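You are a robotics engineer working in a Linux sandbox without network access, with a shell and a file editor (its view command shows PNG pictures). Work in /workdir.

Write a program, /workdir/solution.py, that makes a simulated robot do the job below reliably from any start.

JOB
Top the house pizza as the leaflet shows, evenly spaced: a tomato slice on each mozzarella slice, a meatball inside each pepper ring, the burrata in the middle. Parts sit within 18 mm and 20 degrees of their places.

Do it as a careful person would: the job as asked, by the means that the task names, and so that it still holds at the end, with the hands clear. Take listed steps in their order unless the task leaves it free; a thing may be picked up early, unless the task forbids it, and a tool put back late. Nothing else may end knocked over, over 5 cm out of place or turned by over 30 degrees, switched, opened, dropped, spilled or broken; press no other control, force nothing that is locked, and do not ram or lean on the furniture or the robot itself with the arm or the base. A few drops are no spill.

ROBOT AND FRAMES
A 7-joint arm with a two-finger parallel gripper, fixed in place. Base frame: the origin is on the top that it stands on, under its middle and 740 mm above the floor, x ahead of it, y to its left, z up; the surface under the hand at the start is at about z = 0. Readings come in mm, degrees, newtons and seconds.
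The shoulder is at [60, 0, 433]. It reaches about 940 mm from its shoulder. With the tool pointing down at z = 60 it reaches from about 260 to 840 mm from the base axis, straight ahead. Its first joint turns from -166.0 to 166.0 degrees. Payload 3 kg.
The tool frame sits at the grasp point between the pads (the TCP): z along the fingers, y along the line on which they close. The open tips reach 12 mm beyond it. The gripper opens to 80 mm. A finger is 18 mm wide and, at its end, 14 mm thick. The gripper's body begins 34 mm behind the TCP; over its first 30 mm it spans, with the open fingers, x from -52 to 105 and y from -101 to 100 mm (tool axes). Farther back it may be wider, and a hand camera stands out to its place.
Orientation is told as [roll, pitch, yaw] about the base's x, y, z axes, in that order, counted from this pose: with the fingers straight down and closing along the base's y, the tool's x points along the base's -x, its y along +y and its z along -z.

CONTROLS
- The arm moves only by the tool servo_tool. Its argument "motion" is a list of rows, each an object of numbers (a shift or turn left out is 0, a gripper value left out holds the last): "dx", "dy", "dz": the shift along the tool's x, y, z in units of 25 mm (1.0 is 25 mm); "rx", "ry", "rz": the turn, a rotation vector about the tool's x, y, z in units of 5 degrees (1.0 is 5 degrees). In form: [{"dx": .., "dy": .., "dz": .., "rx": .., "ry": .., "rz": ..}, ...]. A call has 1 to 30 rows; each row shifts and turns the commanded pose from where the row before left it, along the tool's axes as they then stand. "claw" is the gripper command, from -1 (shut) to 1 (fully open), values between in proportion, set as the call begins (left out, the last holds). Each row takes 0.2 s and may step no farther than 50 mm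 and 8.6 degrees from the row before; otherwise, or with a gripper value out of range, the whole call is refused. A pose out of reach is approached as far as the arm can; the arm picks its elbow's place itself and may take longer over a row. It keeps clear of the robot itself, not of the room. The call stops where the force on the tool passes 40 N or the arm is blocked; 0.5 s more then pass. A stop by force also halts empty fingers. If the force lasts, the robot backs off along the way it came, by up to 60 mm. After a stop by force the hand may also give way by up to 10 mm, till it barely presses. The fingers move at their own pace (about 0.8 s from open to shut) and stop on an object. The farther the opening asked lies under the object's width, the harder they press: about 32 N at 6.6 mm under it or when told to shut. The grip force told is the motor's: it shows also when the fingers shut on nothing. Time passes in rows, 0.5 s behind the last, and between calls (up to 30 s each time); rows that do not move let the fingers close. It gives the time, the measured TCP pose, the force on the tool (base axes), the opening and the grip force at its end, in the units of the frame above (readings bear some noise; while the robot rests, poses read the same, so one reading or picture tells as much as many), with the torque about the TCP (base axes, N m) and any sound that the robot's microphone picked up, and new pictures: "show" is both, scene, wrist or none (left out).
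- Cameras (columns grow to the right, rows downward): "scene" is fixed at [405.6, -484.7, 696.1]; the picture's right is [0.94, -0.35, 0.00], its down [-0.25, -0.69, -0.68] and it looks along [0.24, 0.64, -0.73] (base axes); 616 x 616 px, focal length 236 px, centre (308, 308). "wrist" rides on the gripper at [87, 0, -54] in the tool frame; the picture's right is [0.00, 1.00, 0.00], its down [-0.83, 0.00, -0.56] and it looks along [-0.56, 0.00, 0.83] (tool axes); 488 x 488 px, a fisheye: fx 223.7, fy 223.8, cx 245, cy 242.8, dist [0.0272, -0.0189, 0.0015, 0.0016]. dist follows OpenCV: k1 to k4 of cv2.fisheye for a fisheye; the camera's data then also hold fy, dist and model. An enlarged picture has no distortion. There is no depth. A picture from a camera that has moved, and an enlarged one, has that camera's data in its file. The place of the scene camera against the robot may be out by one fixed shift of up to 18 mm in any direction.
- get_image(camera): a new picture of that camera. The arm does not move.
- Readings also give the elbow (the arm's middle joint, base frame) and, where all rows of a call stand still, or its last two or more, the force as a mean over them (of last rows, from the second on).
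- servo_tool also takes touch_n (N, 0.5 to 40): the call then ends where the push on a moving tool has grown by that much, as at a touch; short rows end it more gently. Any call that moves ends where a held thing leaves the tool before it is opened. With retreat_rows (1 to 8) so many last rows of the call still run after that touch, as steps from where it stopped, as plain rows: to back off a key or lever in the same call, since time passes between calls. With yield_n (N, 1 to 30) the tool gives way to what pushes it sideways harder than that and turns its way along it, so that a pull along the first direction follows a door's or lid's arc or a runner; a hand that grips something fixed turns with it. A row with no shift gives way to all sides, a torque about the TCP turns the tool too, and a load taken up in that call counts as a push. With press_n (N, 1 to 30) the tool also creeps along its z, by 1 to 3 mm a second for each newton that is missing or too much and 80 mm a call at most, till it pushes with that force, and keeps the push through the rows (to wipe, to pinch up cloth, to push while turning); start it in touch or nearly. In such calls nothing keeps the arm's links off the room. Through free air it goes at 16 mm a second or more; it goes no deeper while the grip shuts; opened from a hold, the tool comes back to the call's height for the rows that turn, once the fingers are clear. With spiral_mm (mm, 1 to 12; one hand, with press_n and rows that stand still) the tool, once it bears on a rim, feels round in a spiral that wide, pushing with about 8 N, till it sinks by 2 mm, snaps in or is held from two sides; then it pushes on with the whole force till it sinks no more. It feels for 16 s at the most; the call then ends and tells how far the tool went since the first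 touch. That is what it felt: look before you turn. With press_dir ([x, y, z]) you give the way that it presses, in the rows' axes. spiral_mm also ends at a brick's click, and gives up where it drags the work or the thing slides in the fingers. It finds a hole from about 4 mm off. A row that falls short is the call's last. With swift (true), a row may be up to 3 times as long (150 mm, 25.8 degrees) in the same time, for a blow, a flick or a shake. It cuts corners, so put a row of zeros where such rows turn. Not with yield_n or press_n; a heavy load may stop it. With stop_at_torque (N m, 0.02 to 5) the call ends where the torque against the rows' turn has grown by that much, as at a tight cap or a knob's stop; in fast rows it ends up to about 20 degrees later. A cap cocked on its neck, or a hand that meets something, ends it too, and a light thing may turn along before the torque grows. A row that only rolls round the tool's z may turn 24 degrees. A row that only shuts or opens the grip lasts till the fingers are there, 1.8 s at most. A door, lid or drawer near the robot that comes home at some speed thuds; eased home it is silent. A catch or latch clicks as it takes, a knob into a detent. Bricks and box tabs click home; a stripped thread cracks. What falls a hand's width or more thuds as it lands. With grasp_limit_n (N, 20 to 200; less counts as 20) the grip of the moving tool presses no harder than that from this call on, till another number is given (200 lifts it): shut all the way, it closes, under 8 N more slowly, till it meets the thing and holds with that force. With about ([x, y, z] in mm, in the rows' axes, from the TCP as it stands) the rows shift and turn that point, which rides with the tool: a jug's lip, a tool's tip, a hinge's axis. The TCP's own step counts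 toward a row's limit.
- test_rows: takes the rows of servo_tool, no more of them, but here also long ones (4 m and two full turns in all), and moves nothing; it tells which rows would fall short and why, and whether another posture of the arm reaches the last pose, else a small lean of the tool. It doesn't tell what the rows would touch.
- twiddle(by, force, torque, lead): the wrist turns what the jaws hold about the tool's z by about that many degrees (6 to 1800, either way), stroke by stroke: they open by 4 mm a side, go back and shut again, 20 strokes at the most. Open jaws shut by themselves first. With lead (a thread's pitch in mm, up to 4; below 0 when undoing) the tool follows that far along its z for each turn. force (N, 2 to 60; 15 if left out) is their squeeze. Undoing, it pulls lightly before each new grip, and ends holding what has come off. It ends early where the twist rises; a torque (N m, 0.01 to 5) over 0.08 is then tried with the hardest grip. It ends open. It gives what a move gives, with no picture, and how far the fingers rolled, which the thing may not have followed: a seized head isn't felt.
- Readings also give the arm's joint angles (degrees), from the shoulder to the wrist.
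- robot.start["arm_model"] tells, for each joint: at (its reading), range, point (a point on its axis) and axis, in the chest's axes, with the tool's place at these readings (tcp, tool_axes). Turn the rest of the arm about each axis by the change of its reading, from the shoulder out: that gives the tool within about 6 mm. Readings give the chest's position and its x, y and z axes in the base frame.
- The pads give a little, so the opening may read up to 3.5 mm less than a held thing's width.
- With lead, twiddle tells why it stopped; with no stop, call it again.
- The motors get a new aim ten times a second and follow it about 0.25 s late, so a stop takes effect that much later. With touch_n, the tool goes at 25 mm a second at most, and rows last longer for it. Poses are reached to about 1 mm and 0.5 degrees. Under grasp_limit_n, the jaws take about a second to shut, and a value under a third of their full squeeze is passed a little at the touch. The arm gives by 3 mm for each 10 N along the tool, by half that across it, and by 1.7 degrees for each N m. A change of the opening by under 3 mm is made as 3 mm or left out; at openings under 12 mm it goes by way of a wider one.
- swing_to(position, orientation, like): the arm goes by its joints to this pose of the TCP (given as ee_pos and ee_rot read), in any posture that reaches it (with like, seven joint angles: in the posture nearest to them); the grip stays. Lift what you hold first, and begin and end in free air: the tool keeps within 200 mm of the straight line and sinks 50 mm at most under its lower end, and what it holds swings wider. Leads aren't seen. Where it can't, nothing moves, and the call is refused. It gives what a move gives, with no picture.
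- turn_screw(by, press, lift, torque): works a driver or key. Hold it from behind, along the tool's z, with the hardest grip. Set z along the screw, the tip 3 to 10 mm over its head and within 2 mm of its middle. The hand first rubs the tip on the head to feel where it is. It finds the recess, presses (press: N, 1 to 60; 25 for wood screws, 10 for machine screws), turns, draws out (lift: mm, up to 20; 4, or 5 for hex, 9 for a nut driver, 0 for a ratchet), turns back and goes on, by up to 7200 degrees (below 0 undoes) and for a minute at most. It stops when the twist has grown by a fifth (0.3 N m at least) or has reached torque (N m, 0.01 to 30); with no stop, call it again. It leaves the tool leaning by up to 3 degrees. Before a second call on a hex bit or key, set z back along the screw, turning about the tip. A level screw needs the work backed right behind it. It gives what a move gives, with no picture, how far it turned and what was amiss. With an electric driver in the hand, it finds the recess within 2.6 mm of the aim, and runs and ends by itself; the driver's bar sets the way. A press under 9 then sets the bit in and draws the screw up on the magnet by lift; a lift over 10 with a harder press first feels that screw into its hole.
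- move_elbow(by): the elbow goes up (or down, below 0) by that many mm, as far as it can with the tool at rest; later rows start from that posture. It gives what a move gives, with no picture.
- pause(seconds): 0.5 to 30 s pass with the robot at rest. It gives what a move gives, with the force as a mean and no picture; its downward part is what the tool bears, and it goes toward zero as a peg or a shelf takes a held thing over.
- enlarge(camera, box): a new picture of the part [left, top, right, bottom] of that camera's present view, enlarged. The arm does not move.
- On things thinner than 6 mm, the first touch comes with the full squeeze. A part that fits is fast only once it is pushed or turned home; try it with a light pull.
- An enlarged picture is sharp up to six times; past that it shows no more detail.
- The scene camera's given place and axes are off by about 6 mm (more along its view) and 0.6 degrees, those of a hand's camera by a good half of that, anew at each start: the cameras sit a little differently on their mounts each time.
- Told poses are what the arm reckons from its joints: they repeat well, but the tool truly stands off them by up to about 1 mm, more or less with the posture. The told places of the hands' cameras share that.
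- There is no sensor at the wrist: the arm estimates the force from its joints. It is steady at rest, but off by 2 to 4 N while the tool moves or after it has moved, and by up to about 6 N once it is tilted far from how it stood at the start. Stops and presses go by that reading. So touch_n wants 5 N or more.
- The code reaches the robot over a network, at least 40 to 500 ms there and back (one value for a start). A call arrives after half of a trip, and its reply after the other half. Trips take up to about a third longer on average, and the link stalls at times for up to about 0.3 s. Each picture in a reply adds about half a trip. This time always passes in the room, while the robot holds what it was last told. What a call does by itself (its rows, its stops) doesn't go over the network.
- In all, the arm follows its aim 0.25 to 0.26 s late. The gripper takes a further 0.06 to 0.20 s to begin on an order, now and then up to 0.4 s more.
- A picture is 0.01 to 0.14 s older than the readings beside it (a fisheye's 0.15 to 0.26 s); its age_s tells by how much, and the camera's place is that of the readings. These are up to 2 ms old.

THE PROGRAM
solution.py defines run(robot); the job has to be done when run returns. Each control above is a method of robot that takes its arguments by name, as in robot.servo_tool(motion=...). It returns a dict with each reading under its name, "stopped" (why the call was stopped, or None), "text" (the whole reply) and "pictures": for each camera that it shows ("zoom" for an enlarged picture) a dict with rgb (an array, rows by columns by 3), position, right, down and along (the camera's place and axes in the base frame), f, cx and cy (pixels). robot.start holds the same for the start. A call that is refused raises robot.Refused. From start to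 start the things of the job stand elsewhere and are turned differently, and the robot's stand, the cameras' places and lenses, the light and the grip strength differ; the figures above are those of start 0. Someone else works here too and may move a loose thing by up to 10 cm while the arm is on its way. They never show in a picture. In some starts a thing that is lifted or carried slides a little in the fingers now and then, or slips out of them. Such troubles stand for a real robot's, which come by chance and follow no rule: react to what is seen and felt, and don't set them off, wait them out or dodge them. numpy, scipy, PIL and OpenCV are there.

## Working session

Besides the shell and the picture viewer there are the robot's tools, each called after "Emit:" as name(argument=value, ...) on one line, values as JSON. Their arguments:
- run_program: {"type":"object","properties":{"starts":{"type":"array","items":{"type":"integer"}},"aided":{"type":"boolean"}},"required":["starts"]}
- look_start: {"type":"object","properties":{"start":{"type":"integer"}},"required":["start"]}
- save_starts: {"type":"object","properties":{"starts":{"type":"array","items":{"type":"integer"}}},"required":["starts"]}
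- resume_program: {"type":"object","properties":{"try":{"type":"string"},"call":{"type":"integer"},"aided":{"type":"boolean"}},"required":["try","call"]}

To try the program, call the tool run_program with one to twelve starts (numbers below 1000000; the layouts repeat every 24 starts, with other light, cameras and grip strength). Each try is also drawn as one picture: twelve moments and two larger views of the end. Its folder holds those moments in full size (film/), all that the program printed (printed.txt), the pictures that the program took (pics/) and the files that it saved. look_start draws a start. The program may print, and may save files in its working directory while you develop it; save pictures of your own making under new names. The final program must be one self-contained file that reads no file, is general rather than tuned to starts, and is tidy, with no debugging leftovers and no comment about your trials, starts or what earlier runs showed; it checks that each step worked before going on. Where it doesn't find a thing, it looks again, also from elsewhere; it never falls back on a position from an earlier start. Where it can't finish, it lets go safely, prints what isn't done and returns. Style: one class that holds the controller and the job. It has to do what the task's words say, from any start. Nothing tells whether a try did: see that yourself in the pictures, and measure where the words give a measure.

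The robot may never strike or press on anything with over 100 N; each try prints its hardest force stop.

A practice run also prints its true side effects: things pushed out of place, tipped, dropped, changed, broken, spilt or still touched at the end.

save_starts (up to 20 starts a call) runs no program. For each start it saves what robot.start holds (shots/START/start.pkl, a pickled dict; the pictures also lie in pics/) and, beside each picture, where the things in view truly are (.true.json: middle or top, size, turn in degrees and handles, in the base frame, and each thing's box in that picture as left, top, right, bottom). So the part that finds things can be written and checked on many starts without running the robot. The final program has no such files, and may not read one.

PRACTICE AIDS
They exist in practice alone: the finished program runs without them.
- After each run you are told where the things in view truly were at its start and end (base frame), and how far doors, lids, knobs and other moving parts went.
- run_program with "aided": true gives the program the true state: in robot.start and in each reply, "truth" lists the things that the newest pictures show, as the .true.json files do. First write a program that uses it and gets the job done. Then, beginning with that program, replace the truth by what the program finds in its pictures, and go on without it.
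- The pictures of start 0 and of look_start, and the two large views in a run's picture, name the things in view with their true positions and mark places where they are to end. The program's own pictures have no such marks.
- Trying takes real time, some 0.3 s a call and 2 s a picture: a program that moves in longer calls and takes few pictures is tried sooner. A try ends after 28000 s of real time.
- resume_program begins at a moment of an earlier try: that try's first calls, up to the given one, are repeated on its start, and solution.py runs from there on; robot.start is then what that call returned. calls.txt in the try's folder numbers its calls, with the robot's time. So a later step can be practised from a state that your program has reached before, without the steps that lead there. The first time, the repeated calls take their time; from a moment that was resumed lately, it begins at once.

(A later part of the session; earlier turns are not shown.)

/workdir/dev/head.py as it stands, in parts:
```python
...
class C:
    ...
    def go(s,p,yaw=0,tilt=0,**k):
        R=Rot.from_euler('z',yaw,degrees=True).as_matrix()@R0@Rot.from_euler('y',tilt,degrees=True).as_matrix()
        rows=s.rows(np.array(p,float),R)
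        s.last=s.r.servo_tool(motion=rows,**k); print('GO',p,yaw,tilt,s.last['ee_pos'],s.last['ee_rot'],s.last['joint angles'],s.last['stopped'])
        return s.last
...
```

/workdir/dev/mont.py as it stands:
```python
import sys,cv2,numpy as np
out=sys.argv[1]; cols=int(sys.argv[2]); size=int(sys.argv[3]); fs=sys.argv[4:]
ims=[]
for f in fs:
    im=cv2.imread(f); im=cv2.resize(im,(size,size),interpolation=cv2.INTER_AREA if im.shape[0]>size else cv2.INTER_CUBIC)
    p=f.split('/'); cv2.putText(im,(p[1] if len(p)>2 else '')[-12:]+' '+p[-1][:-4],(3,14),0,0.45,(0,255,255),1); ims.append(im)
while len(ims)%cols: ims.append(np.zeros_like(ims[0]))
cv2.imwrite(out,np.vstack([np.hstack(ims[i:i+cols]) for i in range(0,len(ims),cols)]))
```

```bash
cd /workdir; paste runs/011_start21/log.txt runs/011_start45/log.txt | cut -c1-200; python3 dev/mont.py dev/m.png 6 250 $(ls runs/011_start*/pics/*zoom.png)
```

```text
meatball	meatball
  ask 30 30.7/1.5 30.4/1.7 30.4/0.7 30.4/0.9 30.4/1.1 30.4/1.1	  ask 30 30.6/1.4 30.6/0.6 30.6/1.1 30.6/1.0 30.6/1.4 30.6/1.3
  ask 30 30.4/1.6 30.4/1.5 30.4/1.9 30.4/1.9 30.4/2.1 30.4/1.8	  ask 30 30.3/1.8 30.3/1.9 30.3/1.7 30.3/1.8 30.3/1.4 30.3/1.8
  ask 30 28.2/16.4 28.2/16.3 28.2/16.1 28.2/15.7 28.2/15.9 28.2/16.3	  ask 30 28.2/17.9 28.2/17.0 28.2/17.6 28.2/17.3 28.2/17.5 28.2/17.2
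  ask 29 30.4/2.1 30.1/1.5 30.1/2.3 30.1/2.1 30.1/2.1 30.1/2.3	  ask 29 29.4/8.1 30.0/3.1 30.0/3.2 30.0/2.8 30.0/3.2 30.0/3.1
  ask 29 30.4/1.7 30.4/1.8 30.4/1.7 30.4/2.1 30.4/2.1 30.4/1.8	  ask 29 30.2/2.6 30.2/2.6 30.2/2.4 30.2/2.8 30.2/2.2 30.2/2.3
  ask 28 29.8/3.1 29.8/3.5 29.8/3.7 29.8/3.0 29.8/3.1 29.8/3.4	  ask 28 29.2/6.0 29.5/4.7 29.5/5.4 29.5/4.7 29.5/4.6 29.5/5.2
  ask 26 29.4/7.2 29.4/6.6 29.4/6.6 29.4/6.9 29.1/6.4 29.4/6.2	  ask 26 28.9/9.9 28.7/10.1 28.7/10.1 28.7/10.1 28.7/10.0 28.7/10.1
  ask 26 29.1/7.3 29.1/7.5 29.1/7.7 29.1/7.5 29.1/7.5 29.1/7.6	  ask 26 28.9/10.0 28.9/10.5 28.9/10.4 28.9/9.5 28.9/9.7 28.9/10.1
  ask 24 28.8/11.2 28.8/11.0 28.8/11.1 28.8/11.4 28.8/11.3 28.8/11.5	  ask 24 28.3/12.9 28.3/12.8 28.3/18.3 28.3/13.1 28.3/12.8 28.3/13.0
  ask 24 28.5/12.1 28.5/11.3 28.5/11.3 28.5/11.8 28.5/11.6 28.5/10.9	  ask 24 28.3/13.6 28.5/12.7 28.5/13.4 28.5/12.9 28.5/13.2 28.5/13.9
  ask 24 28.8/10.4 28.8/10.0 28.8/11.2 28.8/10.7 28.8/10.7 28.8/10.1	  ask 24 28.3/14.1 28.3/13.6 28.3/13.5 28.3/13.7 28.3/13.4 28.3/13.5
{'name': 'beef meatball', 'centre': [337.0, 732.0, 26.0], 'size': [32.0, 32.0, 27.0], 'yaw': -14.0, 'tilt': 0, 'foot_top_z': [12.0, 39.0]}	{'name': 'beef meatball', 'centre': [338.0, 727.0, 26.0], 'si
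tomato	tomato
  ask 42 42.2/1.3 42.2/0.4 42.2/0.2 42.2/0.3 42.2/0.6 42.2/1.1	  ask 42 41.6/2.6 41.0/1.2 41.0/0.6!L 41.0/0.7 41.0/1.0 41.0/1.5
  ask 41 41.6/1.5 41.6/1.2 41.6/0.6 41.6/1.1 41.6/0.6 41.6/0.7	  ask 41 41.7/1.9 41.3/1.0 41.3/0.8 41.3/0.7 41.3/0.8 41.3/0.9
  ask 40 41.0/2.2 40.3/1.9 40.3/0.9 40.3/1.9 40.3/0.9 40.3/1.5	  ask 40 39.9/3.7 39.0/2.0 39.0/2.0!L 39.0/1.9 39.0/1.9 39.1/2.2
  ask 40 41.0/1.8 40.6/1.3 40.6/1.0 40.6/1.3 40.6/1.9 40.6/1.4	  ask 40 41.0/1.4 40.6/1.3 40.6/1.6 40.6/1.4 40.6/1.1 40.6/1.3
  ask 39 40.0/1.9 39.7/1.6 39.7/2.0 39.7/2.0 39.7/1.7 39.7/1.5	  ask 39 39.6/2.6 39.4/1.2 39.4/1.9 39.4/1.9 39.4/1.8 39.4/1.2
  ask 39 40.0/1.9 39.4/1.1 39.4/1.3 39.4/1.8 39.4/1.5 39.4/1.9	  ask 39 34.8/11.5!L 39.3/2.0 39.3/1.8 39.3/1.6 39.3/1.6 39.3/2.2
  ask 39 40.0/2.8 39.4/1.7 39.4/2.4 39.4/1.7 39.4/2.0 39.4/2.0	  ask 39 34.1/10.7!L 35.4/13.7 38.5/0.1 38.5/0.1 38.5/0.0 38.6/0.6!F
  ask 38 39.4/2.6 39.0/2.1 39.0/2.3 39.0/2.4 39.0/2.4 39.0/2.0	  ask 38 38.7/2.4 38.4/1.7 38.4/2.2 38.4/1.5 38.4/2.0 38.4/1.8
  ask 38 39.4/4.1 39.0/2.2 39.0/1.7 39.0/2.0 39.0/2.7 39.0/1.9	  ask 38 38.0/3.2 37.6/1.6 37.6/2.3!L 37.6/2.2 37.6/2.6 37.6/2.5
  ask 38 39.4/3.3 39.0/1.8 39.0/2.1 39.0/1.6 39.0/1.6 39.0/2.1	  ask 38 38.7/2.9 38.4/2.0 38.4/1.8 38.4/2.0 38.4/2.1 38.4/2.0
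  ask 37 38.7/3.5 38.1/2.0 38.1/3.1 38.1/2.5 38.1/2.4 38.1/3.1	  ask 37 37.1/6.2 37.8/1.5 37.7/1.9 37.7/1.3 37.7/1.8 37.7/1.5
  ask 37 38.7/3.0 38.1/2.7 38.1/1.9 38.1/2.1 38.1/2.6 38.1/2.1	  ask 37 37.2/5.9 37.4/2.0 37.4/1.3 37.4/2.2 37.4/1.9 37.4/1.5
  ask 36 37.4/3.2 37.4/2.7 37.4/2.7 37.4/3.3 37.4/2.8 37.4/2.7	  ask 36 35.8/14.9 36.1/2.3 33.4/0.3!L 35.8/0.0 35.8/0.0 35.8/0.0!F
  ask 36 37.4/3.6 37.4/3.9 37.4/3.0 37.4/2.8 37.4/3.2 37.4/3.2	  ask 36 36.1/1.4!L 36.4/1.7 36.5/1.9 36.4/2.2 36.4/2.1 36.4/2.0
  ask 34 37.1/5.2 35.8/5.0 35.8/4.9 35.8/4.7 35.8/4.8 35.8/4.2	  ask 34 34.1/3.4!L 34.1/4.1 34.1/3.4 34.2/3.8 34.1/3.4 34.1/3.6
  ask 32 35.2/6.9 34.9/6.3 34.9/6.3 34.9/6.0 34.9/6.5 34.9/5.8	  ask 32 33.1/4.7 33.3/5.3 33.3/5.1 33.3/5.1 33.3/5.0 33.5/5.0
{'name': 'vine tomato slice', 'centre': [307.0, 135.0, 17.0], 'size': [44.0, 44.0, 10.0], 'yaw': 34.0, 'tilt': 0, 'foot_top_z': [12.0, 22.0]}	{'name': 'vine tomato slice', 'centre': [307.0, 141.0, 17.
mozz	mozz
  ask 51 51.5/1.5 51.5/0.6 51.5/1.3 51.5/1.1 51.5/1.1 51.2/0.9	  ask 51 50.4/0.9!L 50.4/0.7 50.4/0.5 50.3/0.6 50.3/1.2 50.4/1.1
  ask 51 50.9/6.2 51.2/0.7 51.5/2.1 51.5/2.1 50.9/0.9 51.5/1.6	  ask 51 50.7/2.4 50.2/1.3 50.1/1.3!L 50.1/0.4 50.1/1.7 50.1/1.2
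  ask 50 50.6/1.4 50.2/1.2 50.2/0.9!L 50.2/0.9 50.2/0.9 50.2/0.8	  ask 50 50.2/2.5 49.7/0.9 49.7/1.0!L 49.7/0.8 49.7/1.1 49.7/1.4
  ask 50 51.2/2.3 51.2/1.8 50.9/1.6 50.6/0.9 50.6/1.1 50.9/1.7	  ask 50 50.4/2.1 50.4/1.1 50.1/0.9 50.1/1.0!L 50.1/0.8 50.4/1.2
  ask 49 50.6/1.9 50.6/2.5 50.6/2.5 50.6/2.2 50.6/2.3 50.2/1.8	  ask 49 49.5/1.6 49.3/1.6 49.3/1.0 49.3/0.9 49.3/1.0 49.3/1.4
  ask 49 49.9/1.7 49.6/0.8 49.6/1.1 49.6/1.5 49.6/1.4 49.6/1.5	  ask 49 49.1/2.8 48.6/1.6 48.5/1.4!L 48.5/2.1 48.6/2.0 48.4/1.4
  ask 49 49.6/1.6 49.6/2.4 49.3/1.1 49.3/1.8 49.3/1.5 49.3/1.0	  ask 49 43.2/7.4!L 49.4/1.6 49.1/1.2 49.3/1.4 49.3/1.4 49.4/1.7
  ask 48 49.3/2.2 48.6/1.5 48.6/1.8 48.6/1.6 48.6/1.2 49.0/2.5	  ask 48 42.6/9.3!L 48.4/1.6 48.4/1.2 48.4/1.2 48.4/1.5 48.4/1.2
  ask 48 49.0/2.2 48.6/1.6 48.6/2.0 48.6/2.3 48.6/1.2 48.6/1.2	  ask 48 42.4/8.8!L 48.8/2.7 48.6/1.9 48.5/1.1 48.5/2.0 48.5/1.8
  ask 48 49.0/2.5 48.3/1.5 48.3/1.3 48.3/1.6 48.3/1.6 48.3/1.2	  ask 48 42.4/7.2!L 48.6/1.4 48.6/1.3 48.6/1.0 48.6/1.3 48.6/1.1
  ask 47 48.6/2.3 48.6/1.9 48.3/2.2 48.3/2.1 48.3/2.7 48.3/2.3	  ask 47 47.8/3.1 47.5/2.0 47.5/2.4 47.5/1.5 47.5/2.0 47.6/2.6
  ask 47 48.6/2.7 48.3/2.2 48.3/2.2 48.3/1.6 48.3/2.1 48.3/1.6	  ask 47 47.8/2.6 47.5/2.1 47.7/3.5 47.1/2.1!L 47.1/1.5 47.3/2.8
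  ask 47 48.6/2.7 48.3/1.7 48.3/1.6 48.3/1.7 48.3/1.5 48.3/1.3	  ask 47 48.4/2.2 47.1/1.8 47.1/2.8!L 47.1/2.7 47.1/1.7 47.1/1.6
  ask 46 47.7/2.7 47.4/1.5 47.4/2.1 47.4/2.4 47.4/2.3 47.4/2.4	  ask 46 47.5/3.5 47.1/2.4 47.1/2.7 47.1/2.1 47.1/2.4 47.1/2.1
  ask 46 47.7/3.1 47.4/2.1 47.4/2.3 47.4/2.3 47.4/2.6 47.4/2.9	  ask 46 46.4/2.6 46.3/2.6 46.3/2.9 46.3/2.8 46.3/2.6 46.3/3.1
  ask 46 47.7/2.2 47.4/1.7 47.4/2.5 47.4/1.5 47.4/1.9 47.4/1.8	  ask 46 44.9/4.9!L 44.5/3.9 44.5/3.9 44.5/4.3 44.5/4.3 44.5/3.8
{'name': 'mozzarella slice', 'centre': [317.0, 251.0, 18.0], 'size': [54.0, 54.0, 12.0], 'yaw': 169.0, 'tilt': 0, 'foot_top_z': [12.0, 24.0]}	{'name': 'mozzarella slice', 'centre': [317.0, 252.0, 18.0
```

View /workdir/dev/m.png

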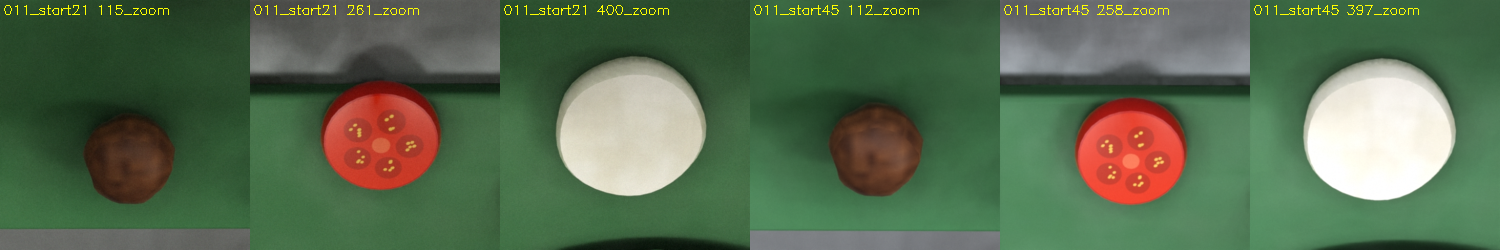

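```bash
cd /workdir; cat dev/head.py > solution.py; sed -i "s/print('GO'.*/pass/" solution.py; cat >> solution.py <<'E'
def f(r): return '%.1f/%.1f%s'%(r['width'],r['grasp_force'],('!'+('L' if 'left' in r['stopped'] else 'F')) if r['stopped'] else '')
def run(robot):
    c=C(robot)
    c.go(c.p+[0,0,130],0)
    c.go([400,400,380],90)
    o=open('log.txt','w')
    for fn in [lambda:robot.get_image(camera='wrist'),lambda:robot.move_elbow(by=0),lambda:robot.move_elbow(by=1),lambda:robot.swing_to(position=c.last['ee_pos'],orientation=c.last['ee_rot']),lambda:robot.pause(seconds=0.5),lambda:robot.servo_tool(motion=[{}]),lambda:robot.servo_tool(motion=[{'dx':0.01}]),lambda:robot.servo_tool(motion=[{}],claw=0),lambda:robot.servo_tool(motion=[{'dx':0.01}],claw=1),lambda:robot.pause(seconds=0.5)]:
        try:
            r=fn(); print(r.get('time_s'),r.get('width'),r['text'][:80].replace('\n',' '),file=o)
        except robot.Refused as e: print('ref',e,file=o)
    for w in (70,60,50,47,44,42,41,40,30,45,48,49,50,53):
        r=robot.servo_tool(motion=[{}],claw=w/40-1)
        print(w,r['time_s'],f(r),[f(robot.pause(seconds=0.5)) for _ in range(3)],file=o)
    for n,p,w,z,ds in [('meatball',(337,728),32,33,[1,2,2,2,2,3,3,3,4,4,6]),('mozz',(317,255),54,26,[1,2,2,3,3,4,4,5,5,6,6,8,8,10,10])]:
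        c.go([p[0],p[1],120],90,claw=(w+14)/40-1)
        c.go([p[0],p[1],z],90)
        for d in ds:
            t0=robot.servo_tool(motion=[{}],claw=(w+12)/40-1)['time_s']
            r=robot.servo_tool(motion=[{'dx':0.001}],claw=(w-d)/40-1)
            print('ask',w-d,round(r['time_s']-t0,1),f(r),' '.join(f(robot.pause(seconds=0.5)) for _ in range(7)),file=o)
        c.last=robot.servo_tool(motion=[{}],claw=(w+12)/40-1)
        c.go([p[0],p[1],120],90)
E
```

```text
(no output)
```

Emit:
run_program(starts=[45])

```text
start 45: the program ran to its end; ended at 391 s after 310 calls; force stops 0; side effects: hp cheese2 broken; picture: runs/012_start45/film.png
truly, at the start (base frame, mm): mozzarella slice middle [533.0, 477.0, 6.0], turned 130.0 degrees; mozzarella slice middle [317.0, 255.0, 18.0], turned 170.0 degrees; mozzarella slice middle [229.0, 256.0, 18.0], turned 129.0 degrees; vine tomato slice middle [614.0, 358.0, 5.0], turned 159.0 degrees; vine tomato slice middle [307.0, 136.0, 17.0], turned 27.0 degrees; vine tomato slice middle [229.0, 168.0, 17.0], turned -129.0 degrees; yellow pepper ring middle [405.0, 647.0, 19.0], turned -133.0 degrees; yellow pepper ring middle [317.0, 646.0, 19.0], turned -50.0 degrees; yellow pepper ring middle [229.0, 648.0, 19.0], turned 87.0 degrees; beef meatball middle [477.0, 588.0, 14.0], turned -62.0 degrees; beef meatball middle [337.0, 728.0, 26.0], turned -13.0 degrees; beef meatball middle [261.0, 751.0, 26.0], turned -136.0 degrees; burrata middle [182.0, 723.0, 34.0], turned -112.0 degrees; house pizza leaflet middle [24.0, 487.0, 133.0], turned 91.0 degrees; sauced pizza middle [305.0, 450.0, 21.0], turned 90.0 degrees; topping board middle [300.0, 450.0, 6.0], turned 90.0 degrees
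truly, at the end (base frame, mm): mozzarella slice middle [533.0, 477.0, 6.0], turned 130.0 degrees; mozzarella slice middle [316.0, 254.0, 18.0], turned 168.0 degrees; mozzarella slice middle [229.0, 256.0, 18.0], turned 129.0 degrees; vine tomato slice middle [614.0, 358.0, 5.0], turned 159.0 degrees; vine tomato slice middle [307.0, 136.0, 17.0], turned 27.0 degrees; vine tomato slice middle [229.0, 168.0, 17.0], turned -129.0 degrees; yellow pepper ring middle [405.0, 647.0, 19.0], turned -133.0 degrees; yellow pepper ring middle [317.0, 646.0, 19.0], turned -50.0 degrees; yellow pepper ring middle [229.0, 648.0, 19.0], turned 87.0 degrees; beef meatball middle [477.0, 588.0, 14.0], turned -62.0 degrees; beef meatball middle [338.0, 728.0, 26.0], turned -15.0 degrees; beef meatball middle [261.0, 751.0, 26.0], turned -136.0 degrees; burrata middle [182.0, 723.0, 34.0], turned -112.0 degrees; sauced pizza middle [305.0, 450.0, 21.0], turned 90.0 degrees; topping board middle [300.0, 450.0, 6.0], turned 90.0 degrees; house pizza leaflet middle [24.0, 487.0, 133.0], turned 91.0 degrees
```

```bash
cd /workdir; cat $(ls -d runs/*start45 | tail -1)/log.txt
```

```text
None None taken
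6.0 80.0 time_s: 6.0 ee_pos: [400.2, 400.1, 380.2] ee_rot: [0.1, 0.1, 90.0] contact_force
7.0 80.0 time_s: 7.0 ee_pos: [400.2, 400.1, 380.2] ee_rot: [0.1, 0.1, 90.0] contact_force
8.1 80.0 time_s: 8.1 ee_pos: [400.2, 400.1, 380.2] ee_rot: [0.1, 0.1, 90.0] contact_force
9.4 80.0 time_s: 9.4 ee_pos: [400.2, 400.1, 380.2] ee_rot: [0.1, 0.1, 90.0] contact_force
10.3 80.0 time_s: 10.3 ee_pos: [400.2, 400.1, 380.2] ee_rot: [0.1, 0.1, 90.0] contact_forc
11.2 80.0 time_s: 11.2 ee_pos: [400.2, 400.1, 380.2] ee_rot: [0.1, 0.1, 90.0] contact_forc
12.6 40.0 time_s: 12.6 ee_pos: [400.2, 400.1, 380.1] ee_rot: [0.1, 0.1, 90.0] contact_forc
13.9 80.0 time_s: 13.9 ee_pos: [400.2, 400.1, 380.1] ee_rot: [0.1, 0.1, 90.0] contact_forc
15.1 80.0 time_s: 15.1 ee_pos: [400.2, 400.1, 380.1] ee_rot: [0.1, 0.1, 90.0] contact_forc
70 16.2 69.9/0.1 ['69.9/0.1', '69.9/0.2', '69.9/0.1']
60 21.1 60.1/0.1 ['60.1/0.1', '60.1/0.0', '60.1/0.1']
50 25.9 50.1/0.0 ['50.1/0.1', '50.1/0.1', '50.1/0.0']
47 31.0 47.1/0.0 ['47.1/0.1', '47.1/0.1', '47.1/0.0']
44 36.1 43.9/0.1 ['43.9/0.0', '43.9/0.1', '43.9/0.1']
42 41.2 41.0/0.0 ['41.0/0.0', '41.0/0.0', '41.0/0.1']
41 45.9 41.0/0.2 ['41.0/0.2', '41.0/0.1', '41.0/0.0']
40 50.5 41.0/0.2 ['41.0/0.0', '41.0/0.0', '41.0/0.0']
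30 55.5 30.0/0.0 ['30.0/0.1', '30.0/0.0', '30.0/0.0']
45 60.5 45.0/0.1 ['45.0/0.0', '45.0/0.1', '45.0/0.0']
48 65.8 48.0/0.0 ['48.0/0.1', '48.0/0.0', '48.0/0.0']
49 70.5 48.0/0.1 ['48.0/0.0', '48.0/0.1', '48.0/0.0']
50 75.6 51.0/0.0 ['51.0/0.0', '51.0/0.2', '51.0/0.1']
53 80.8 54.0/0.0 ['54.0/0.1', '54.0/0.1', '54.0/0.1']
ask 31 1.3 31.1/0.4 31.1/0.2 31.1/0.5 31.1/0.0 31.1/0.2 31.1/0.2 31.1/0.3 31.1/0.1
ask 30 1.4 28.3/18.0!L 28.3/17.9 28.3/17.6 28.3/17.8 28.3/18.3 28.3/17.9 28.3/18.3 28.3/18.0
ask 30 1.4 28.3/17.5!L 28.3/17.8 28.3/18.1 28.3/18.0 28.3/18.2 28.3/18.3 28.3/18.0 28.3/17.2
ask 30 1.4 28.3/17.6!L 28.3/18.2 28.3/18.2 28.3/18.0 28.3/18.2 28.3/17.5 28.3/18.1 28.3/18.1
ask 30 1.1 29.1/19.5 28.3/17.9 28.3/18.2 28.3/17.7 28.3/17.8 28.3/18.4 28.3/18.2 28.3/18.1
ask 29 1.3 29.9/4.6 29.9/4.8 29.9/5.1 29.8/4.9 29.8/4.0 29.8/4.9 29.8/4.7 29.8/3.8
ask 29 1.1 30.2/3.6 30.2/3.3 30.2/3.4 30.2/3.0 30.2/3.1 30.2/2.8 30.2/2.5 30.2/2.8
ask 29 1.5 29.9/5.1 29.8/4.7 30.2/3.3 30.2/2.7 30.2/2.8 30.2/3.2 30.2/2.7 30.2/2.9
ask 28 1.1 29.6/6.3 29.5/6.4 29.5/6.6 29.5/7.1 29.5/7.3 29.5/6.4 29.5/6.5 29.5/6.3
ask 28 1.4 29.6/6.8 29.5/6.8 29.5/7.4 29.5/6.2 29.5/6.6 29.5/6.5 29.5/6.5 29.5/6.8
ask 26 1.4 28.9/11.3 28.9/10.5 28.9/11.4 28.9/10.7 28.9/11.0 28.9/11.0 28.9/11.2 28.9/10.8
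ask 53 1.2 53.2/0.9 53.2/0.4 53.2/0.3 53.2/0.1 53.2/0.5 53.2/0.5 53.2/0.0 53.2/0.9
ask 52 1.9 52.0/0.1 51.7/0.1 52.4/1.2 52.4/1.4 52.4/1.4 52.4/1.2 52.4/1.1 52.4/1.3
ask 52 1.1 49.0/15.0 52.6/1.3 52.1/1.5 52.3/0.7 52.3/1.0 52.1/1.0 52.3/1.3 52.1/1.2
ask 51 1.4 50.4/1.6!L 50.4/2.2 50.4/1.9 50.6/1.5 50.6/2.2 50.7/2.1 50.6/2.7 50.6/2.3
ask 51 1.2 51.7/1.8 51.7/2.0 51.7/2.6 51.7/2.3 51.7/2.5 51.7/2.5 51.7/2.1 51.7/2.2
ask 50 1.5 50.8/2.2 50.8/2.6 50.8/2.3 50.8/2.4 50.8/2.6 50.8/2.5 50.8/2.5 50.8/2.5
ask 50 1.4 51.0/2.3 51.0/2.5 50.8/1.9 51.0/2.3 50.8/2.2 51.0/2.6 51.0/2.3 50.8/2.5
ask 49 1.3 49.8/2.4 50.1/2.6 50.1/2.5 50.1/2.6 50.1/2.4 50.1/2.8 50.1/2.8 50.1/2.2
ask 49 1.1 50.1/2.4 50.1/2.3 50.1/1.8 50.1/2.5 50.1/2.7 50.1/2.8 50.1/2.4 50.1/2.5
ask 48 1.7 47.5/1.6!L 47.6/0.1 48.8/2.9 48.8/2.7 48.6/2.6 48.6/2.3 48.6/2.2 48.6/1.7
ask 48 1.1 48.8/2.8 48.5/2.0 48.6/2.3 48.8/2.3 48.6/2.6 48.8/2.5 48.6/2.4 48.6/2.1
ask 46 1.3 47.1/3.2 46.7/2.6 46.7/1.8 46.7/2.7 46.7/2.7 46.7/2.7 46.7/2.6 46.7/2.7
ask 46 1.3 47.1/3.2 46.9/2.4 46.9/2.3 46.9/2.3 46.9/2.9 46.8/2.1 46.9/2.3 46.8/2.2
ask 44 1.9 45.0/4.3 44.9/3.9 44.9/4.2 44.9/3.7 44.9/4.1 44.9/4.1 44.9/3.6 44.9/3.6
ask 44 2.1 40.6/13.9!L 44.5/2.0 45.0/2.4 44.9/2.3 44.9/2.1 44.9/1.7 44.9/1.7 44.9/1.5
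```

```bash
cd /workdir; cat dev/head.py > solution.py; sed -i "s/print('GO'.*/pass/" solution.py; cat >> solution.py <<'E'
def f(r): return '%.1f/%.0f%s'%(r['width'],r['grasp_force'],('!'+('L' if 'left' in r['stopped'] else 'F')) if r['stopped'] else '')
def run(robot):
    c=C(robot)
    c.go(c.p+[0,0,130],0)
    c.go([400,400,380],90)
    o=open('log.txt','w')
    p=(337,728)
    c.go([p[0],p[1],120],90,claw=46/40-1)
    c.go([p[0],p[1],33],90)
    for lim in (None,20):
        k={} if lim is None else dict(grasp_limit_n=lim)
        for start in (34,44,62):
            for ask in (30.6,30.2,29.8,29.4,29):
                out=[]
                for rep in range(4):
                    robot.servo_tool(motion=[{}],claw=start/40-1,**k)
                    r=robot.servo_tool(motion=[{}],claw=ask/40-1,**k)
                    out.append(f(r)+'>'+f(robot.pause(seconds=0.5)))
                print(lim,start,ask,'  '.join(out),file=o)
E
```

```text
(no output)
```

Emit:
run_program(starts=[45])

```text
start 45: the program ran to its end; ended at 490 s after 364 calls; force stops 0; side effects: hp ball2 is still touched; picture: runs/013_start45/film.png
truly, at the start (base frame, mm): mozzarella slice middle [533.0, 477.0, 6.0], turned 130.0 degrees; mozzarella slice middle [317.0, 255.0, 18.0], turned 170.0 degrees; mozzarella slice middle [229.0, 256.0, 18.0], turned 129.0 degrees; vine tomato slice middle [614.0, 358.0, 5.0], turned 159.0 degrees; vine tomato slice middle [307.0, 136.0, 17.0], turned 27.0 degrees; vine tomato slice middle [229.0, 168.0, 17.0], turned -129.0 degrees; yellow pepper ring middle [405.0, 647.0, 19.0], turned -133.0 degrees; yellow pepper ring middle [317.0, 646.0, 19.0], turned -50.0 degrees; yellow pepper ring middle [229.0,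 648.0, 19.0], turned 87.0 degrees; beef meatball middle [477.0, 588.0, 14.0], turned -62.0 degrees; beef meatball middle [337.0, 728.0, 26.0], turned -13.0 degrees; beef meatball middle [261.0, 751.0, 26.0], turned -136.0 degrees; burrata middle [182.0, 723.0, 34.0], turned -112.0 degrees; house pizza leaflet middle [24.0, 487.0, 133.0], turned 91.0 degrees; sauced pizza middle [305.0, 450.0, 21.0], turned 90.0 degrees; topping board middle [300.0, 450.0, 6.0], turned 90.0 degrees
truly, at the end (base frame, mm): mozzarella slice middle [533.0, 477.0, 6.0], turned 130.0 degrees; vine tomato slice middle [614.0, 358.0, 5.0], turned 159.0 degrees; yellow pepper ring middle [405.0, 647.0, 19.0], turned -133.0 degrees; yellow pepper ring middle [317.0, 646.0, 19.0], turned -50.0 degrees; yellow pepper ring middle [229.0, 648.0, 19.0], turned 87.0 degrees; beef meatball middle [338.0, 728.0, 26.0], turned -15.0 degrees; beef meatball middle [261.0, 751.0, 26.0], turned -136.0 degrees; burrata middle [182.0, 723.0, 34.0], turned -112.0 degrees; sauced pizza middle [305.0, 450.0, 21.0], turned 90.0 degrees; topping board middle [300.0, 450.0, 6.0], turned 90.0 degrees; house pizza leaflet middle [24.0, 487.0, 133.0], turned 91.0 degrees
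```

```bash
cd /workdir; cat $(ls -d runs/*start45 | tail -1)/log.txt
```

```text
None 34 30.6 31.1/0>31.1/0  30.6/1>30.7/1  30.9/1>30.9/0  30.9/0>30.9/0
None 34 30.2 30.7/1>30.7/1  28.3/17>28.3/17  28.5/18>28.3/18  29.8/5>29.6/4
None 34 29.8 30.6/2>30.6/2  30.4/2>30.4/2  30.4/2>30.4/2  30.4/3>30.4/2
None 34 29.4 28.2/19!L>28.2/19  30.3/3>30.3/2  30.3/2>30.3/3  30.3/2>30.3/2
None 34 29 29.8/5>29.8/4  30.2/3>30.2/3  30.2/3>30.2/3  30.2/3>30.2/3
None 44 30.6 30.6/1>30.6/1  30.8/0>30.8/0  30.9/0>30.9/0  30.9/0>30.9/0
None 44 30.2 30.6/1>30.6/1  29.8/4>29.8/5  30.6/1>30.6/2  29.9/5>29.8/5
None 44 29.8 29.0/19>28.3/18  28.3/18!L>28.3/18  28.3/18!L>28.3/18  30.3/2>30.3/2
None 44 29.4 30.3/2>30.3/2  30.3/2>30.3/3  30.4/2>30.3/2  30.4/2>30.3/2
None 44 29 29.9/5>29.8/4  30.2/3>30.2/3  29.9/5>29.8/5  30.2/3>30.2/3
None 62 30.6 30.6/1>30.6/1  30.8/0>30.8/0  30.9/0>30.9/0  30.9/0>30.9/0
None 62 30.2 30.6/1>30.6/2  29.9/4>29.8/4  30.4/1>30.4/2  28.3/18>28.3/18
None 62 29.8 30.3/2>30.3/2  30.3/2>30.3/3  30.3/2>30.3/2  30.4/3>30.3/2
None 62 29.4 30.3/2>30.3/3  30.4/2>30.3/2  30.3/2>30.3/2  30.3/2>30.3/3
None 62 29 29.6/8>30.0/3  30.2/3>30.2/3  29.9/2>30.2/3  29.9/4>30.0/4
20 34 30.6 30.9/0>30.9/0  30.9/0>30.9/0  30.9/0>30.9/0  30.9/0>30.9/0
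20 34 30.2 30.6/2>30.6/1  30.0/4>29.9/4  30.6/1>30.6/2  29.8/4>29.8/4
20 34 29.8 30.4/1>30.4/2  30.3/2>30.3/2  30.3/2>30.2/2  28.2/19!L>28.2/18
20 34 29.4 30.2/3>30.2/2  30.2/2>30.2/2  30.2/2>30.2/3  30.2/2>30.2/2
20 34 29 28.5/21!L>28.1/20  29.6/3!L>30.0/2  29.6/9>28.9/21  30.2/3>30.2/3
20 44 30.6 31.1/0>31.1/0  31.1/0>31.1/0  31.1/0>31.1/0  31.1/0>31.1/0
20 44 30.2 30.6/1>30.6/1  28.3/18>28.2/17  30.6/0>30.6/1  28.9/19>28.2/18
20 44 29.8 28.3/18!L>28.2/18  28.2/18!L>28.2/18  28.3/17!L>28.2/18  28.2/18!L>28.2/19
20 44 29.4 30.2/2>30.2/2  30.2/2>30.2/2  30.2/2>30.2/3  30.3/2>30.3/2
20 44 29 29.8/8>30.2/3  29.8/5>30.2/3  30.2/3>30.2/3  29.8/4>30.2/3
20 62 30.6 31.1/0>31.1/0  31.1/0>31.1/0  31.1/0>31.1/0  31.1/0>31.1/0
20 62 30.2 30.6/1>30.6/1  29.8/4>29.8/4  30.4/1>30.4/1  28.3/17>28.3/16
20 62 29.8 30.3/2>30.3/2  28.3/19!L>28.2/18  28.3/18!L>28.2/18  28.3/18!L>28.2/18
20 62 29.4 30.3/2>30.3/2  30.3/2>30.3/2  30.3/2>30.3/2  30.3/2>30.3/2
20 62 29 29.8/4>29.8/4  30.2/3>30.2/3  30.2/3>30.2/3  30.2/2>30.2/3
```

```bash
cd /workdir; cat dev/head.py > solution.py; sed -i "s/print('GO'.*/pass/" solution.py; cat >> solution.py <<'E'
def f(r): return '%.1f/%.0f%s'%(r['width'],r['grasp_force'],('!'+('L' if 'left' in r['stopped'] else 'F')) if r['stopped'] else '')
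def run(robot):
    c=C(robot)
    c.go(c.p+[0,0,130],0)
    c.go([400,400,380],90,show='wrist')
    o=open('log.txt','w')
    def near(n,p): 
        return min([t for t in c.last['truth'] if n in t['name']],key=lambda t:np.hypot(*(np.array(t['centre'][:2])-p)))
    for n,p,w,ask,yaw in [('mozz',(533,477),54,51.5,90),('mozz',(317,255),54,50.5,90),('mozz',(229,256),54,49.5,150),('tomato',(229,168),44,42,180),('tomato',(307,136),44,41,90),('tomato',(614,358),44,40,90)]:
        c.go([p[0],p[1],130],yaw,claw=(w+12)/40-1,show='wrist')
        out=[];lost=0
        for rep in range(14):
            t=near(n,p); x,y,z=t['centre']; foot=12 if p[0]<450 else 0
            c.go([x,y,foot+14],yaw)
            c.last=robot.servo_tool(motion=[{}],claw=ask/40-1); a=f(c.last)
            c.go([x,y,foot+40],yaw); a+='>'+f(c.last)
            c.go([x+40,y,foot+40],yaw); c.go([x,y,foot+40],yaw)
            t=near(n,p)
            if t['centre'][2]<foot+20: a+='LOST'; 
            else: a+='(%d)'%t['tilt'] if t['tilt']>3 else ''; c.go([x,y,foot+15],yaw)
            c.last=robot.servo_tool(motion=[{}],claw=(w+12)/40-1)
            out.append(a)
        print(n,ask,' '.join(out),file=o)
        c.go([x,y,130],yaw)
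        robot.enlarge(camera='wrist',box=[195,150,295,250])
E
```

```text
(no output)
```

Emit:
run_program(starts=[45,69], aided=true)

```text
start 45: the program ran to its end; ended at 651 s after 600 calls; force stops 0; side effects: none; picture: runs/014_start45/film.png
truly, at the start (base frame, mm): mozzarella slice middle [533.0, 477.0, 6.0], turned 130.0 degrees; mozzarella slice middle [317.0, 255.0, 18.0], turned 170.0 degrees; mozzarella slice middle [229.0, 256.0, 18.0], turned 129.0 degrees; vine tomato slice middle [614.0, 358.0, 5.0], turned 159.0 degrees; vine tomato slice middle [307.0, 136.0, 17.0], turned 27.0 degrees; vine tomato slice middle [229.0, 168.0, 17.0], turned -129.0 degrees; yellow pepper ring middle [405.0, 647.0, 19.0], turned -133.0 degrees; yellow pepper ring middle [317.0, 646.0, 19.0], turned -50.0 degrees; yellow pepper ring middle [229.0, 648.0, 19.0], turned 87.0 degrees; beef meatball middle [477.0, 588.0, 14.0], turned -62.0 degrees; beef meatball middle [337.0, 728.0, 26.0], turned -13.0 degrees; beef meatball middle [261.0, 751.0, 26.0], turned -136.0 degrees; burrata middle [182.0, 723.0, 34.0], turned -112.0 degrees; house pizza leaflet middle [24.0, 487.0, 133.0], turned 91.0 degrees; sauced pizza middle [305.0, 450.0, 21.0], turned 90.0 degrees; topping board middle [300.0, 450.0, 6.0], turned 90.0 degrees
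truly, at the end (base frame, mm): mozzarella slice middle [531.0, 474.0, 6.0], turned 124.0 degrees; mozzarella slice middle [314.0, 258.0, 18.0], turned 169.0 degrees; mozzarella slice middle [227.0, 263.0, 18.0], turned 125.0 degrees; vine tomato slice middle [612.0, 356.0, 5.0], turned 162.0 degrees; vine tomato slice middle [303.0, 131.0, 17.0], turned 33.0 degrees; vine tomato slice middle [267.0, 173.0, 17.0], turned -124.0 degrees; yellow pepper ring middle [405.0, 647.0, 19.0], turned -133.0 degrees; yellow pepper ring middle [317.0, 646.0, 19.0], turned -50.0 degrees; yellow pepper ring middle [229.0, 648.0, 19.0], turned 87.0 degrees; beef meatball middle [477.0, 588.0, 14.0], turned -62.0 degrees; beef meatball middle [337.0, 728.0, 26.0], turned -13.0 degrees; beef meatball middle [261.0, 751.0, 26.0], turned -136.0 degrees; burrata middle [182.0, 723.0, 34.0], turned -112.0 degrees; sauced pizza middle [305.0, 450.0, 21.0], turned 90.0 degrees; topping board middle [300.0, 450.0, 6.0], turned 90.0 degrees

start 69: the program ran to its end; ended at 552 s after 587 calls; force stops 1, the hardest at 40 N; side effects: none; picture: runs/014_start69/film.png
truly, at the start (base frame, mm): mozzarella slice middle [533.0, 477.0, 6.0], turned 130.0 degrees; mozzarella slice middle [317.0, 255.0, 18.0], turned 170.0 degrees; mozzarella slice middle [229.0, 256.0, 18.0], turned 129.0 degrees; vine tomato slice middle [614.0, 358.0, 5.0], turned 159.0 degrees; vine tomato slice middle [307.0, 136.0, 17.0], turned 27.0 degrees; vine tomato slice middle [229.0, 168.0, 17.0], turned -129.0 degrees; yellow pepper ring middle [405.0, 647.0, 19.0], turned -133.0 degrees; yellow pepper ring middle [317.0, 646.0, 19.0], turned -50.0 degrees; yellow pepper ring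 middle [229.0, 648.0, 19.0], turned 87.0 degrees; beef meatball middle [477.0, 588.0, 14.0], turned -62.0 degrees; beef meatball middle [337.0, 728.0, 26.0], turned -13.0 degrees; beef meatball middle [261.0, 751.0, 26.0], turned -136.0 degrees; burrata middle [182.0, 723.0, 34.0], turned -112.0 degrees; sauced pizza middle [305.0, 450.0, 21.0], turned 90.0 degrees; topping board middle [300.0, 450.0, 6.0], turned 90.0 degrees; house pizza leaflet middle [24.0, 487.0, 133.0], turned 91.0 degrees
truly, at the end (base frame, mm): mozzarella slice middle [528.0, 475.0, 6.0], turned 124.0 degrees; mozzarella slice middle [334.0, 254.0, 17.0], turned 169.0 degrees; mozzarella slice middle [225.0, 256.0, 18.0], turned 128.0 degrees; vine tomato slice middle [612.0, 356.0, 5.0], turned 158.0 degrees; vine tomato slice middle [346.0, 139.0, 17.0], turned 33.0 degrees; vine tomato slice middle [225.0, 168.0, 17.0], turned -124.0 degrees; yellow pepper ring middle [405.0, 647.0, 19.0], turned -133.0 degrees; yellow pepper ring middle [317.0, 646.0, 19.0], turned -50.0 degrees; yellow pepper ring middle [229.0, 648.0, 19.0], turned 87.0 degrees; beef meatball middle [477.0, 588.0, 14.0], turned -62.0 degrees; beef meatball middle [337.0, 728.0, 26.0], turned -13.0 degrees; beef meatball middle [261.0, 751.0, 26.0], turned -136.0 degrees; burrata middle [182.0, 723.0, 34.0], turned -112.0 degrees; sauced pizza middle [305.0, 450.0, 21.0], turned 90.0 degrees; topping board middle [300.0, 450.0, 6.0], turned 90.0 degrees
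```

```bash
cd /workdir; for d in $(ls -d runs/* | tail -2); do cat $d/log.txt; done; python3 dev/mont.py dev/m.png 6 250 $(ls $(ls -d runs/* | tail -2 | sed 's/$/\/pics\/*zoom.png/'))
```

```text
mozz 51.5 51.0/1!L>50.8/0 51.5/3>50.8/1!L 51.0/1!L>50.7/1 51.4/2>50.8/1!L 51.0/1!L>50.8/2 50.8/2!L>50.6/1 51.0/1!L>50.7/1 51.2/2>50.4/1!L 52.0/1>52.1/2 50.8/1!L>50.7/1 50.6/1!L>50.4/2 52.0/2>51.7/1 49.3/3>52.5/0LOST 51.9/0>51.9/1
mozz 50.5 50.6/2>50.2/1!L 50.7/1>50.4/1!L 45.2/1!L>51.0/1 50.6/2!L>50.3/1 51.0/2>50.4/1!L 51.5/2>51.5/2 44.6/8>51.2/2 51.6/3>51.5/2 51.4/2>51.4/3 50.2/1!L>50.2/1 50.6/1>50.6/0 49.7/5>50.3/0LOST 51.0/1>50.8/1 50.4/2>50.1/1!L
mozz 49.5 50.1/2>49.4/2!L 49.9/2>49.4/2!L 50.4/2>50.1/1 49.0/2!L>48.9/2 48.5/3!L>48.2/2 50.2/2>49.8/1 48.4/17>49.4/0!L 50.1/2>51.0/0 50.3/2>49.8/1 48.5/2!L>48.2/2 49.9/2>49.1/1!L 50.3/2>49.8/2 44.1/10!L>50.1/1 48.5/2!L>48.4/2
tomato 42 40.6/18>42.2/0!LLOST 42.1/1>41.9/1!L 42.4/1>42.2/1 39.6/16>41.9/0LOST 42.1/0>42.1/0 40.7/2>40.4/1 40.7/1>40.6/1 42.0/1>41.9/1 42.1/1>42.2/0 41.9/0>42.2/1 39.3/15>42.4/0LOST 41.2/3>40.6/1 39.3/15>42.4/0LOST 39.3/15>42.2/0LOST
tomato 41 41.3/2>40.7/1!L 41.5/1>41.2/1 41.3/2!L>40.7/0LOST 41.3/2>41.2/1 41.1/2>40.6/2!L 41.2/1>41.0/1!L 41.1/2>40.6/1!L 41.2/1>41.0/0!L 41.6/1>41.3/1 40.6/1!L>40.4/1 41.1/3>40.4/1!L 40.4/1!L>40.3/1 41.0/2>40.4/1!L 40.4/1!L>40.2/1
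tomato 40 34.6/9!L>40.0/1 40.6/2>40.4/1 39.6/2!L>39.6/1 40.3/1>40.0/1!L 40.2/2>39.6/2!L 40.6/3>40.2/1 39.6/1!L>39.6/1 40.4/1>40.2/1 40.2/2>39.6/1!L 40.6/2>40.2/1!L 40.2/2>39.6/1!L 40.4/2>40.0/1!L 40.0/2>39.5/1!L 40.2/1>40.0/0!L
mozz 51.5 51.1/2>50.6/1!L 52.0/1>52.0/1 49.5/3!L>52.7/0LOST 52.0/2>52.0/1 48.3/18>51.3/0LOST 51.5/1>51.5/1!L 52.0/1>51.8/1 51.3/0>51.3/1 51.8/0>51.5/1 50.1/1>49.9/1 50.6/2>50.1/1 51.5/1>51.5/1 51.5/0>51.5/0LOST 52.2/2>52.2/2
mozz 50.5 48.5/2!L>51.3/0LOST 50.6/1>50.6/1 51.5/2>50.6/1!L 49.2/19>50.6/0!LLOST 50.8/2>51.1/2 48.3/2!L>51.1/0LOST 50.8/2>50.6/1 49.7/6>50.1/0!L 51.1/1>43.7/9!LLOST 43.9/9!L>50.1/0LOST 50.6/2>50.6/1!L 50.8/1>50.8/1 60.5/0!L>50.8/1 48.3/3!L>51.1/0LOST
mozz 49.5 49.9/2>49.7/1!L 50.4/2>49.9/1 49.7/1>49.5/1!L 50.4/2>49.9/1 49.9/2>49.7/1!L 50.4/2>49.9/2 49.9/2>49.7/2!L 50.4/2>49.9/1 49.9/2>49.7/1!L 50.4/2>49.9/1 50.4/2!L>50.1/1 49.9/2>49.7/2!L 50.4/2>49.9/2 49.9/2>49.5/1!L
tomato 42 42.1/1>41.9/1!L 42.1/1>42.1/1!L 42.3/1>42.1/1 41.4/7>42.1/0LOST 42.3/0>42.3/1 41.9/8>43.0/0LOST 42.1/1>42.1/0 42.3/1>42.3/1 42.1/0>42.3/1 42.1/0>42.1/0 41.2/3>40.2/1LOST 40.5/5>42.3/0LOST 40.9/2>40.2/1 40.9/2>40.5/1
tomato 41 40.5/7>41.2/0!LLOST 40.9/1!L>40.9/1 41.4/1>41.4/0 40.5/7>41.2/0!LLOST 40.7/0>40.7/0LOST 41.2/1>40.9/1!L 41.4/1>41.2/1 41.2/0!L>41.4/1 40.2/10>40.9/0!L 41.2/1!L>40.9/1 41.4/1>41.2/0 40.9/1!L>40.9/1 41.4/1>41.2/1 41.4/1>38.2/2!LLOST
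tomato 40 38.4/3!L>39.8/1LOST 40.0/1>39.8/1!L 40.2/0>40.0/1!L 40.5/1>40.5/0!LLOST 39.1/2!L>39.1/1 40.5/1>39.8/0LOST 40.0/1>40.0/1!L 40.2/1>40.2/1 35.6/11!L>39.8/0LOST 40.0/1>40.0/1!L 40.5/1>40.2/0 39.8/0!L>39.8/1 40.2/1>40.0/0!L 40.5/1>40.2/1
```

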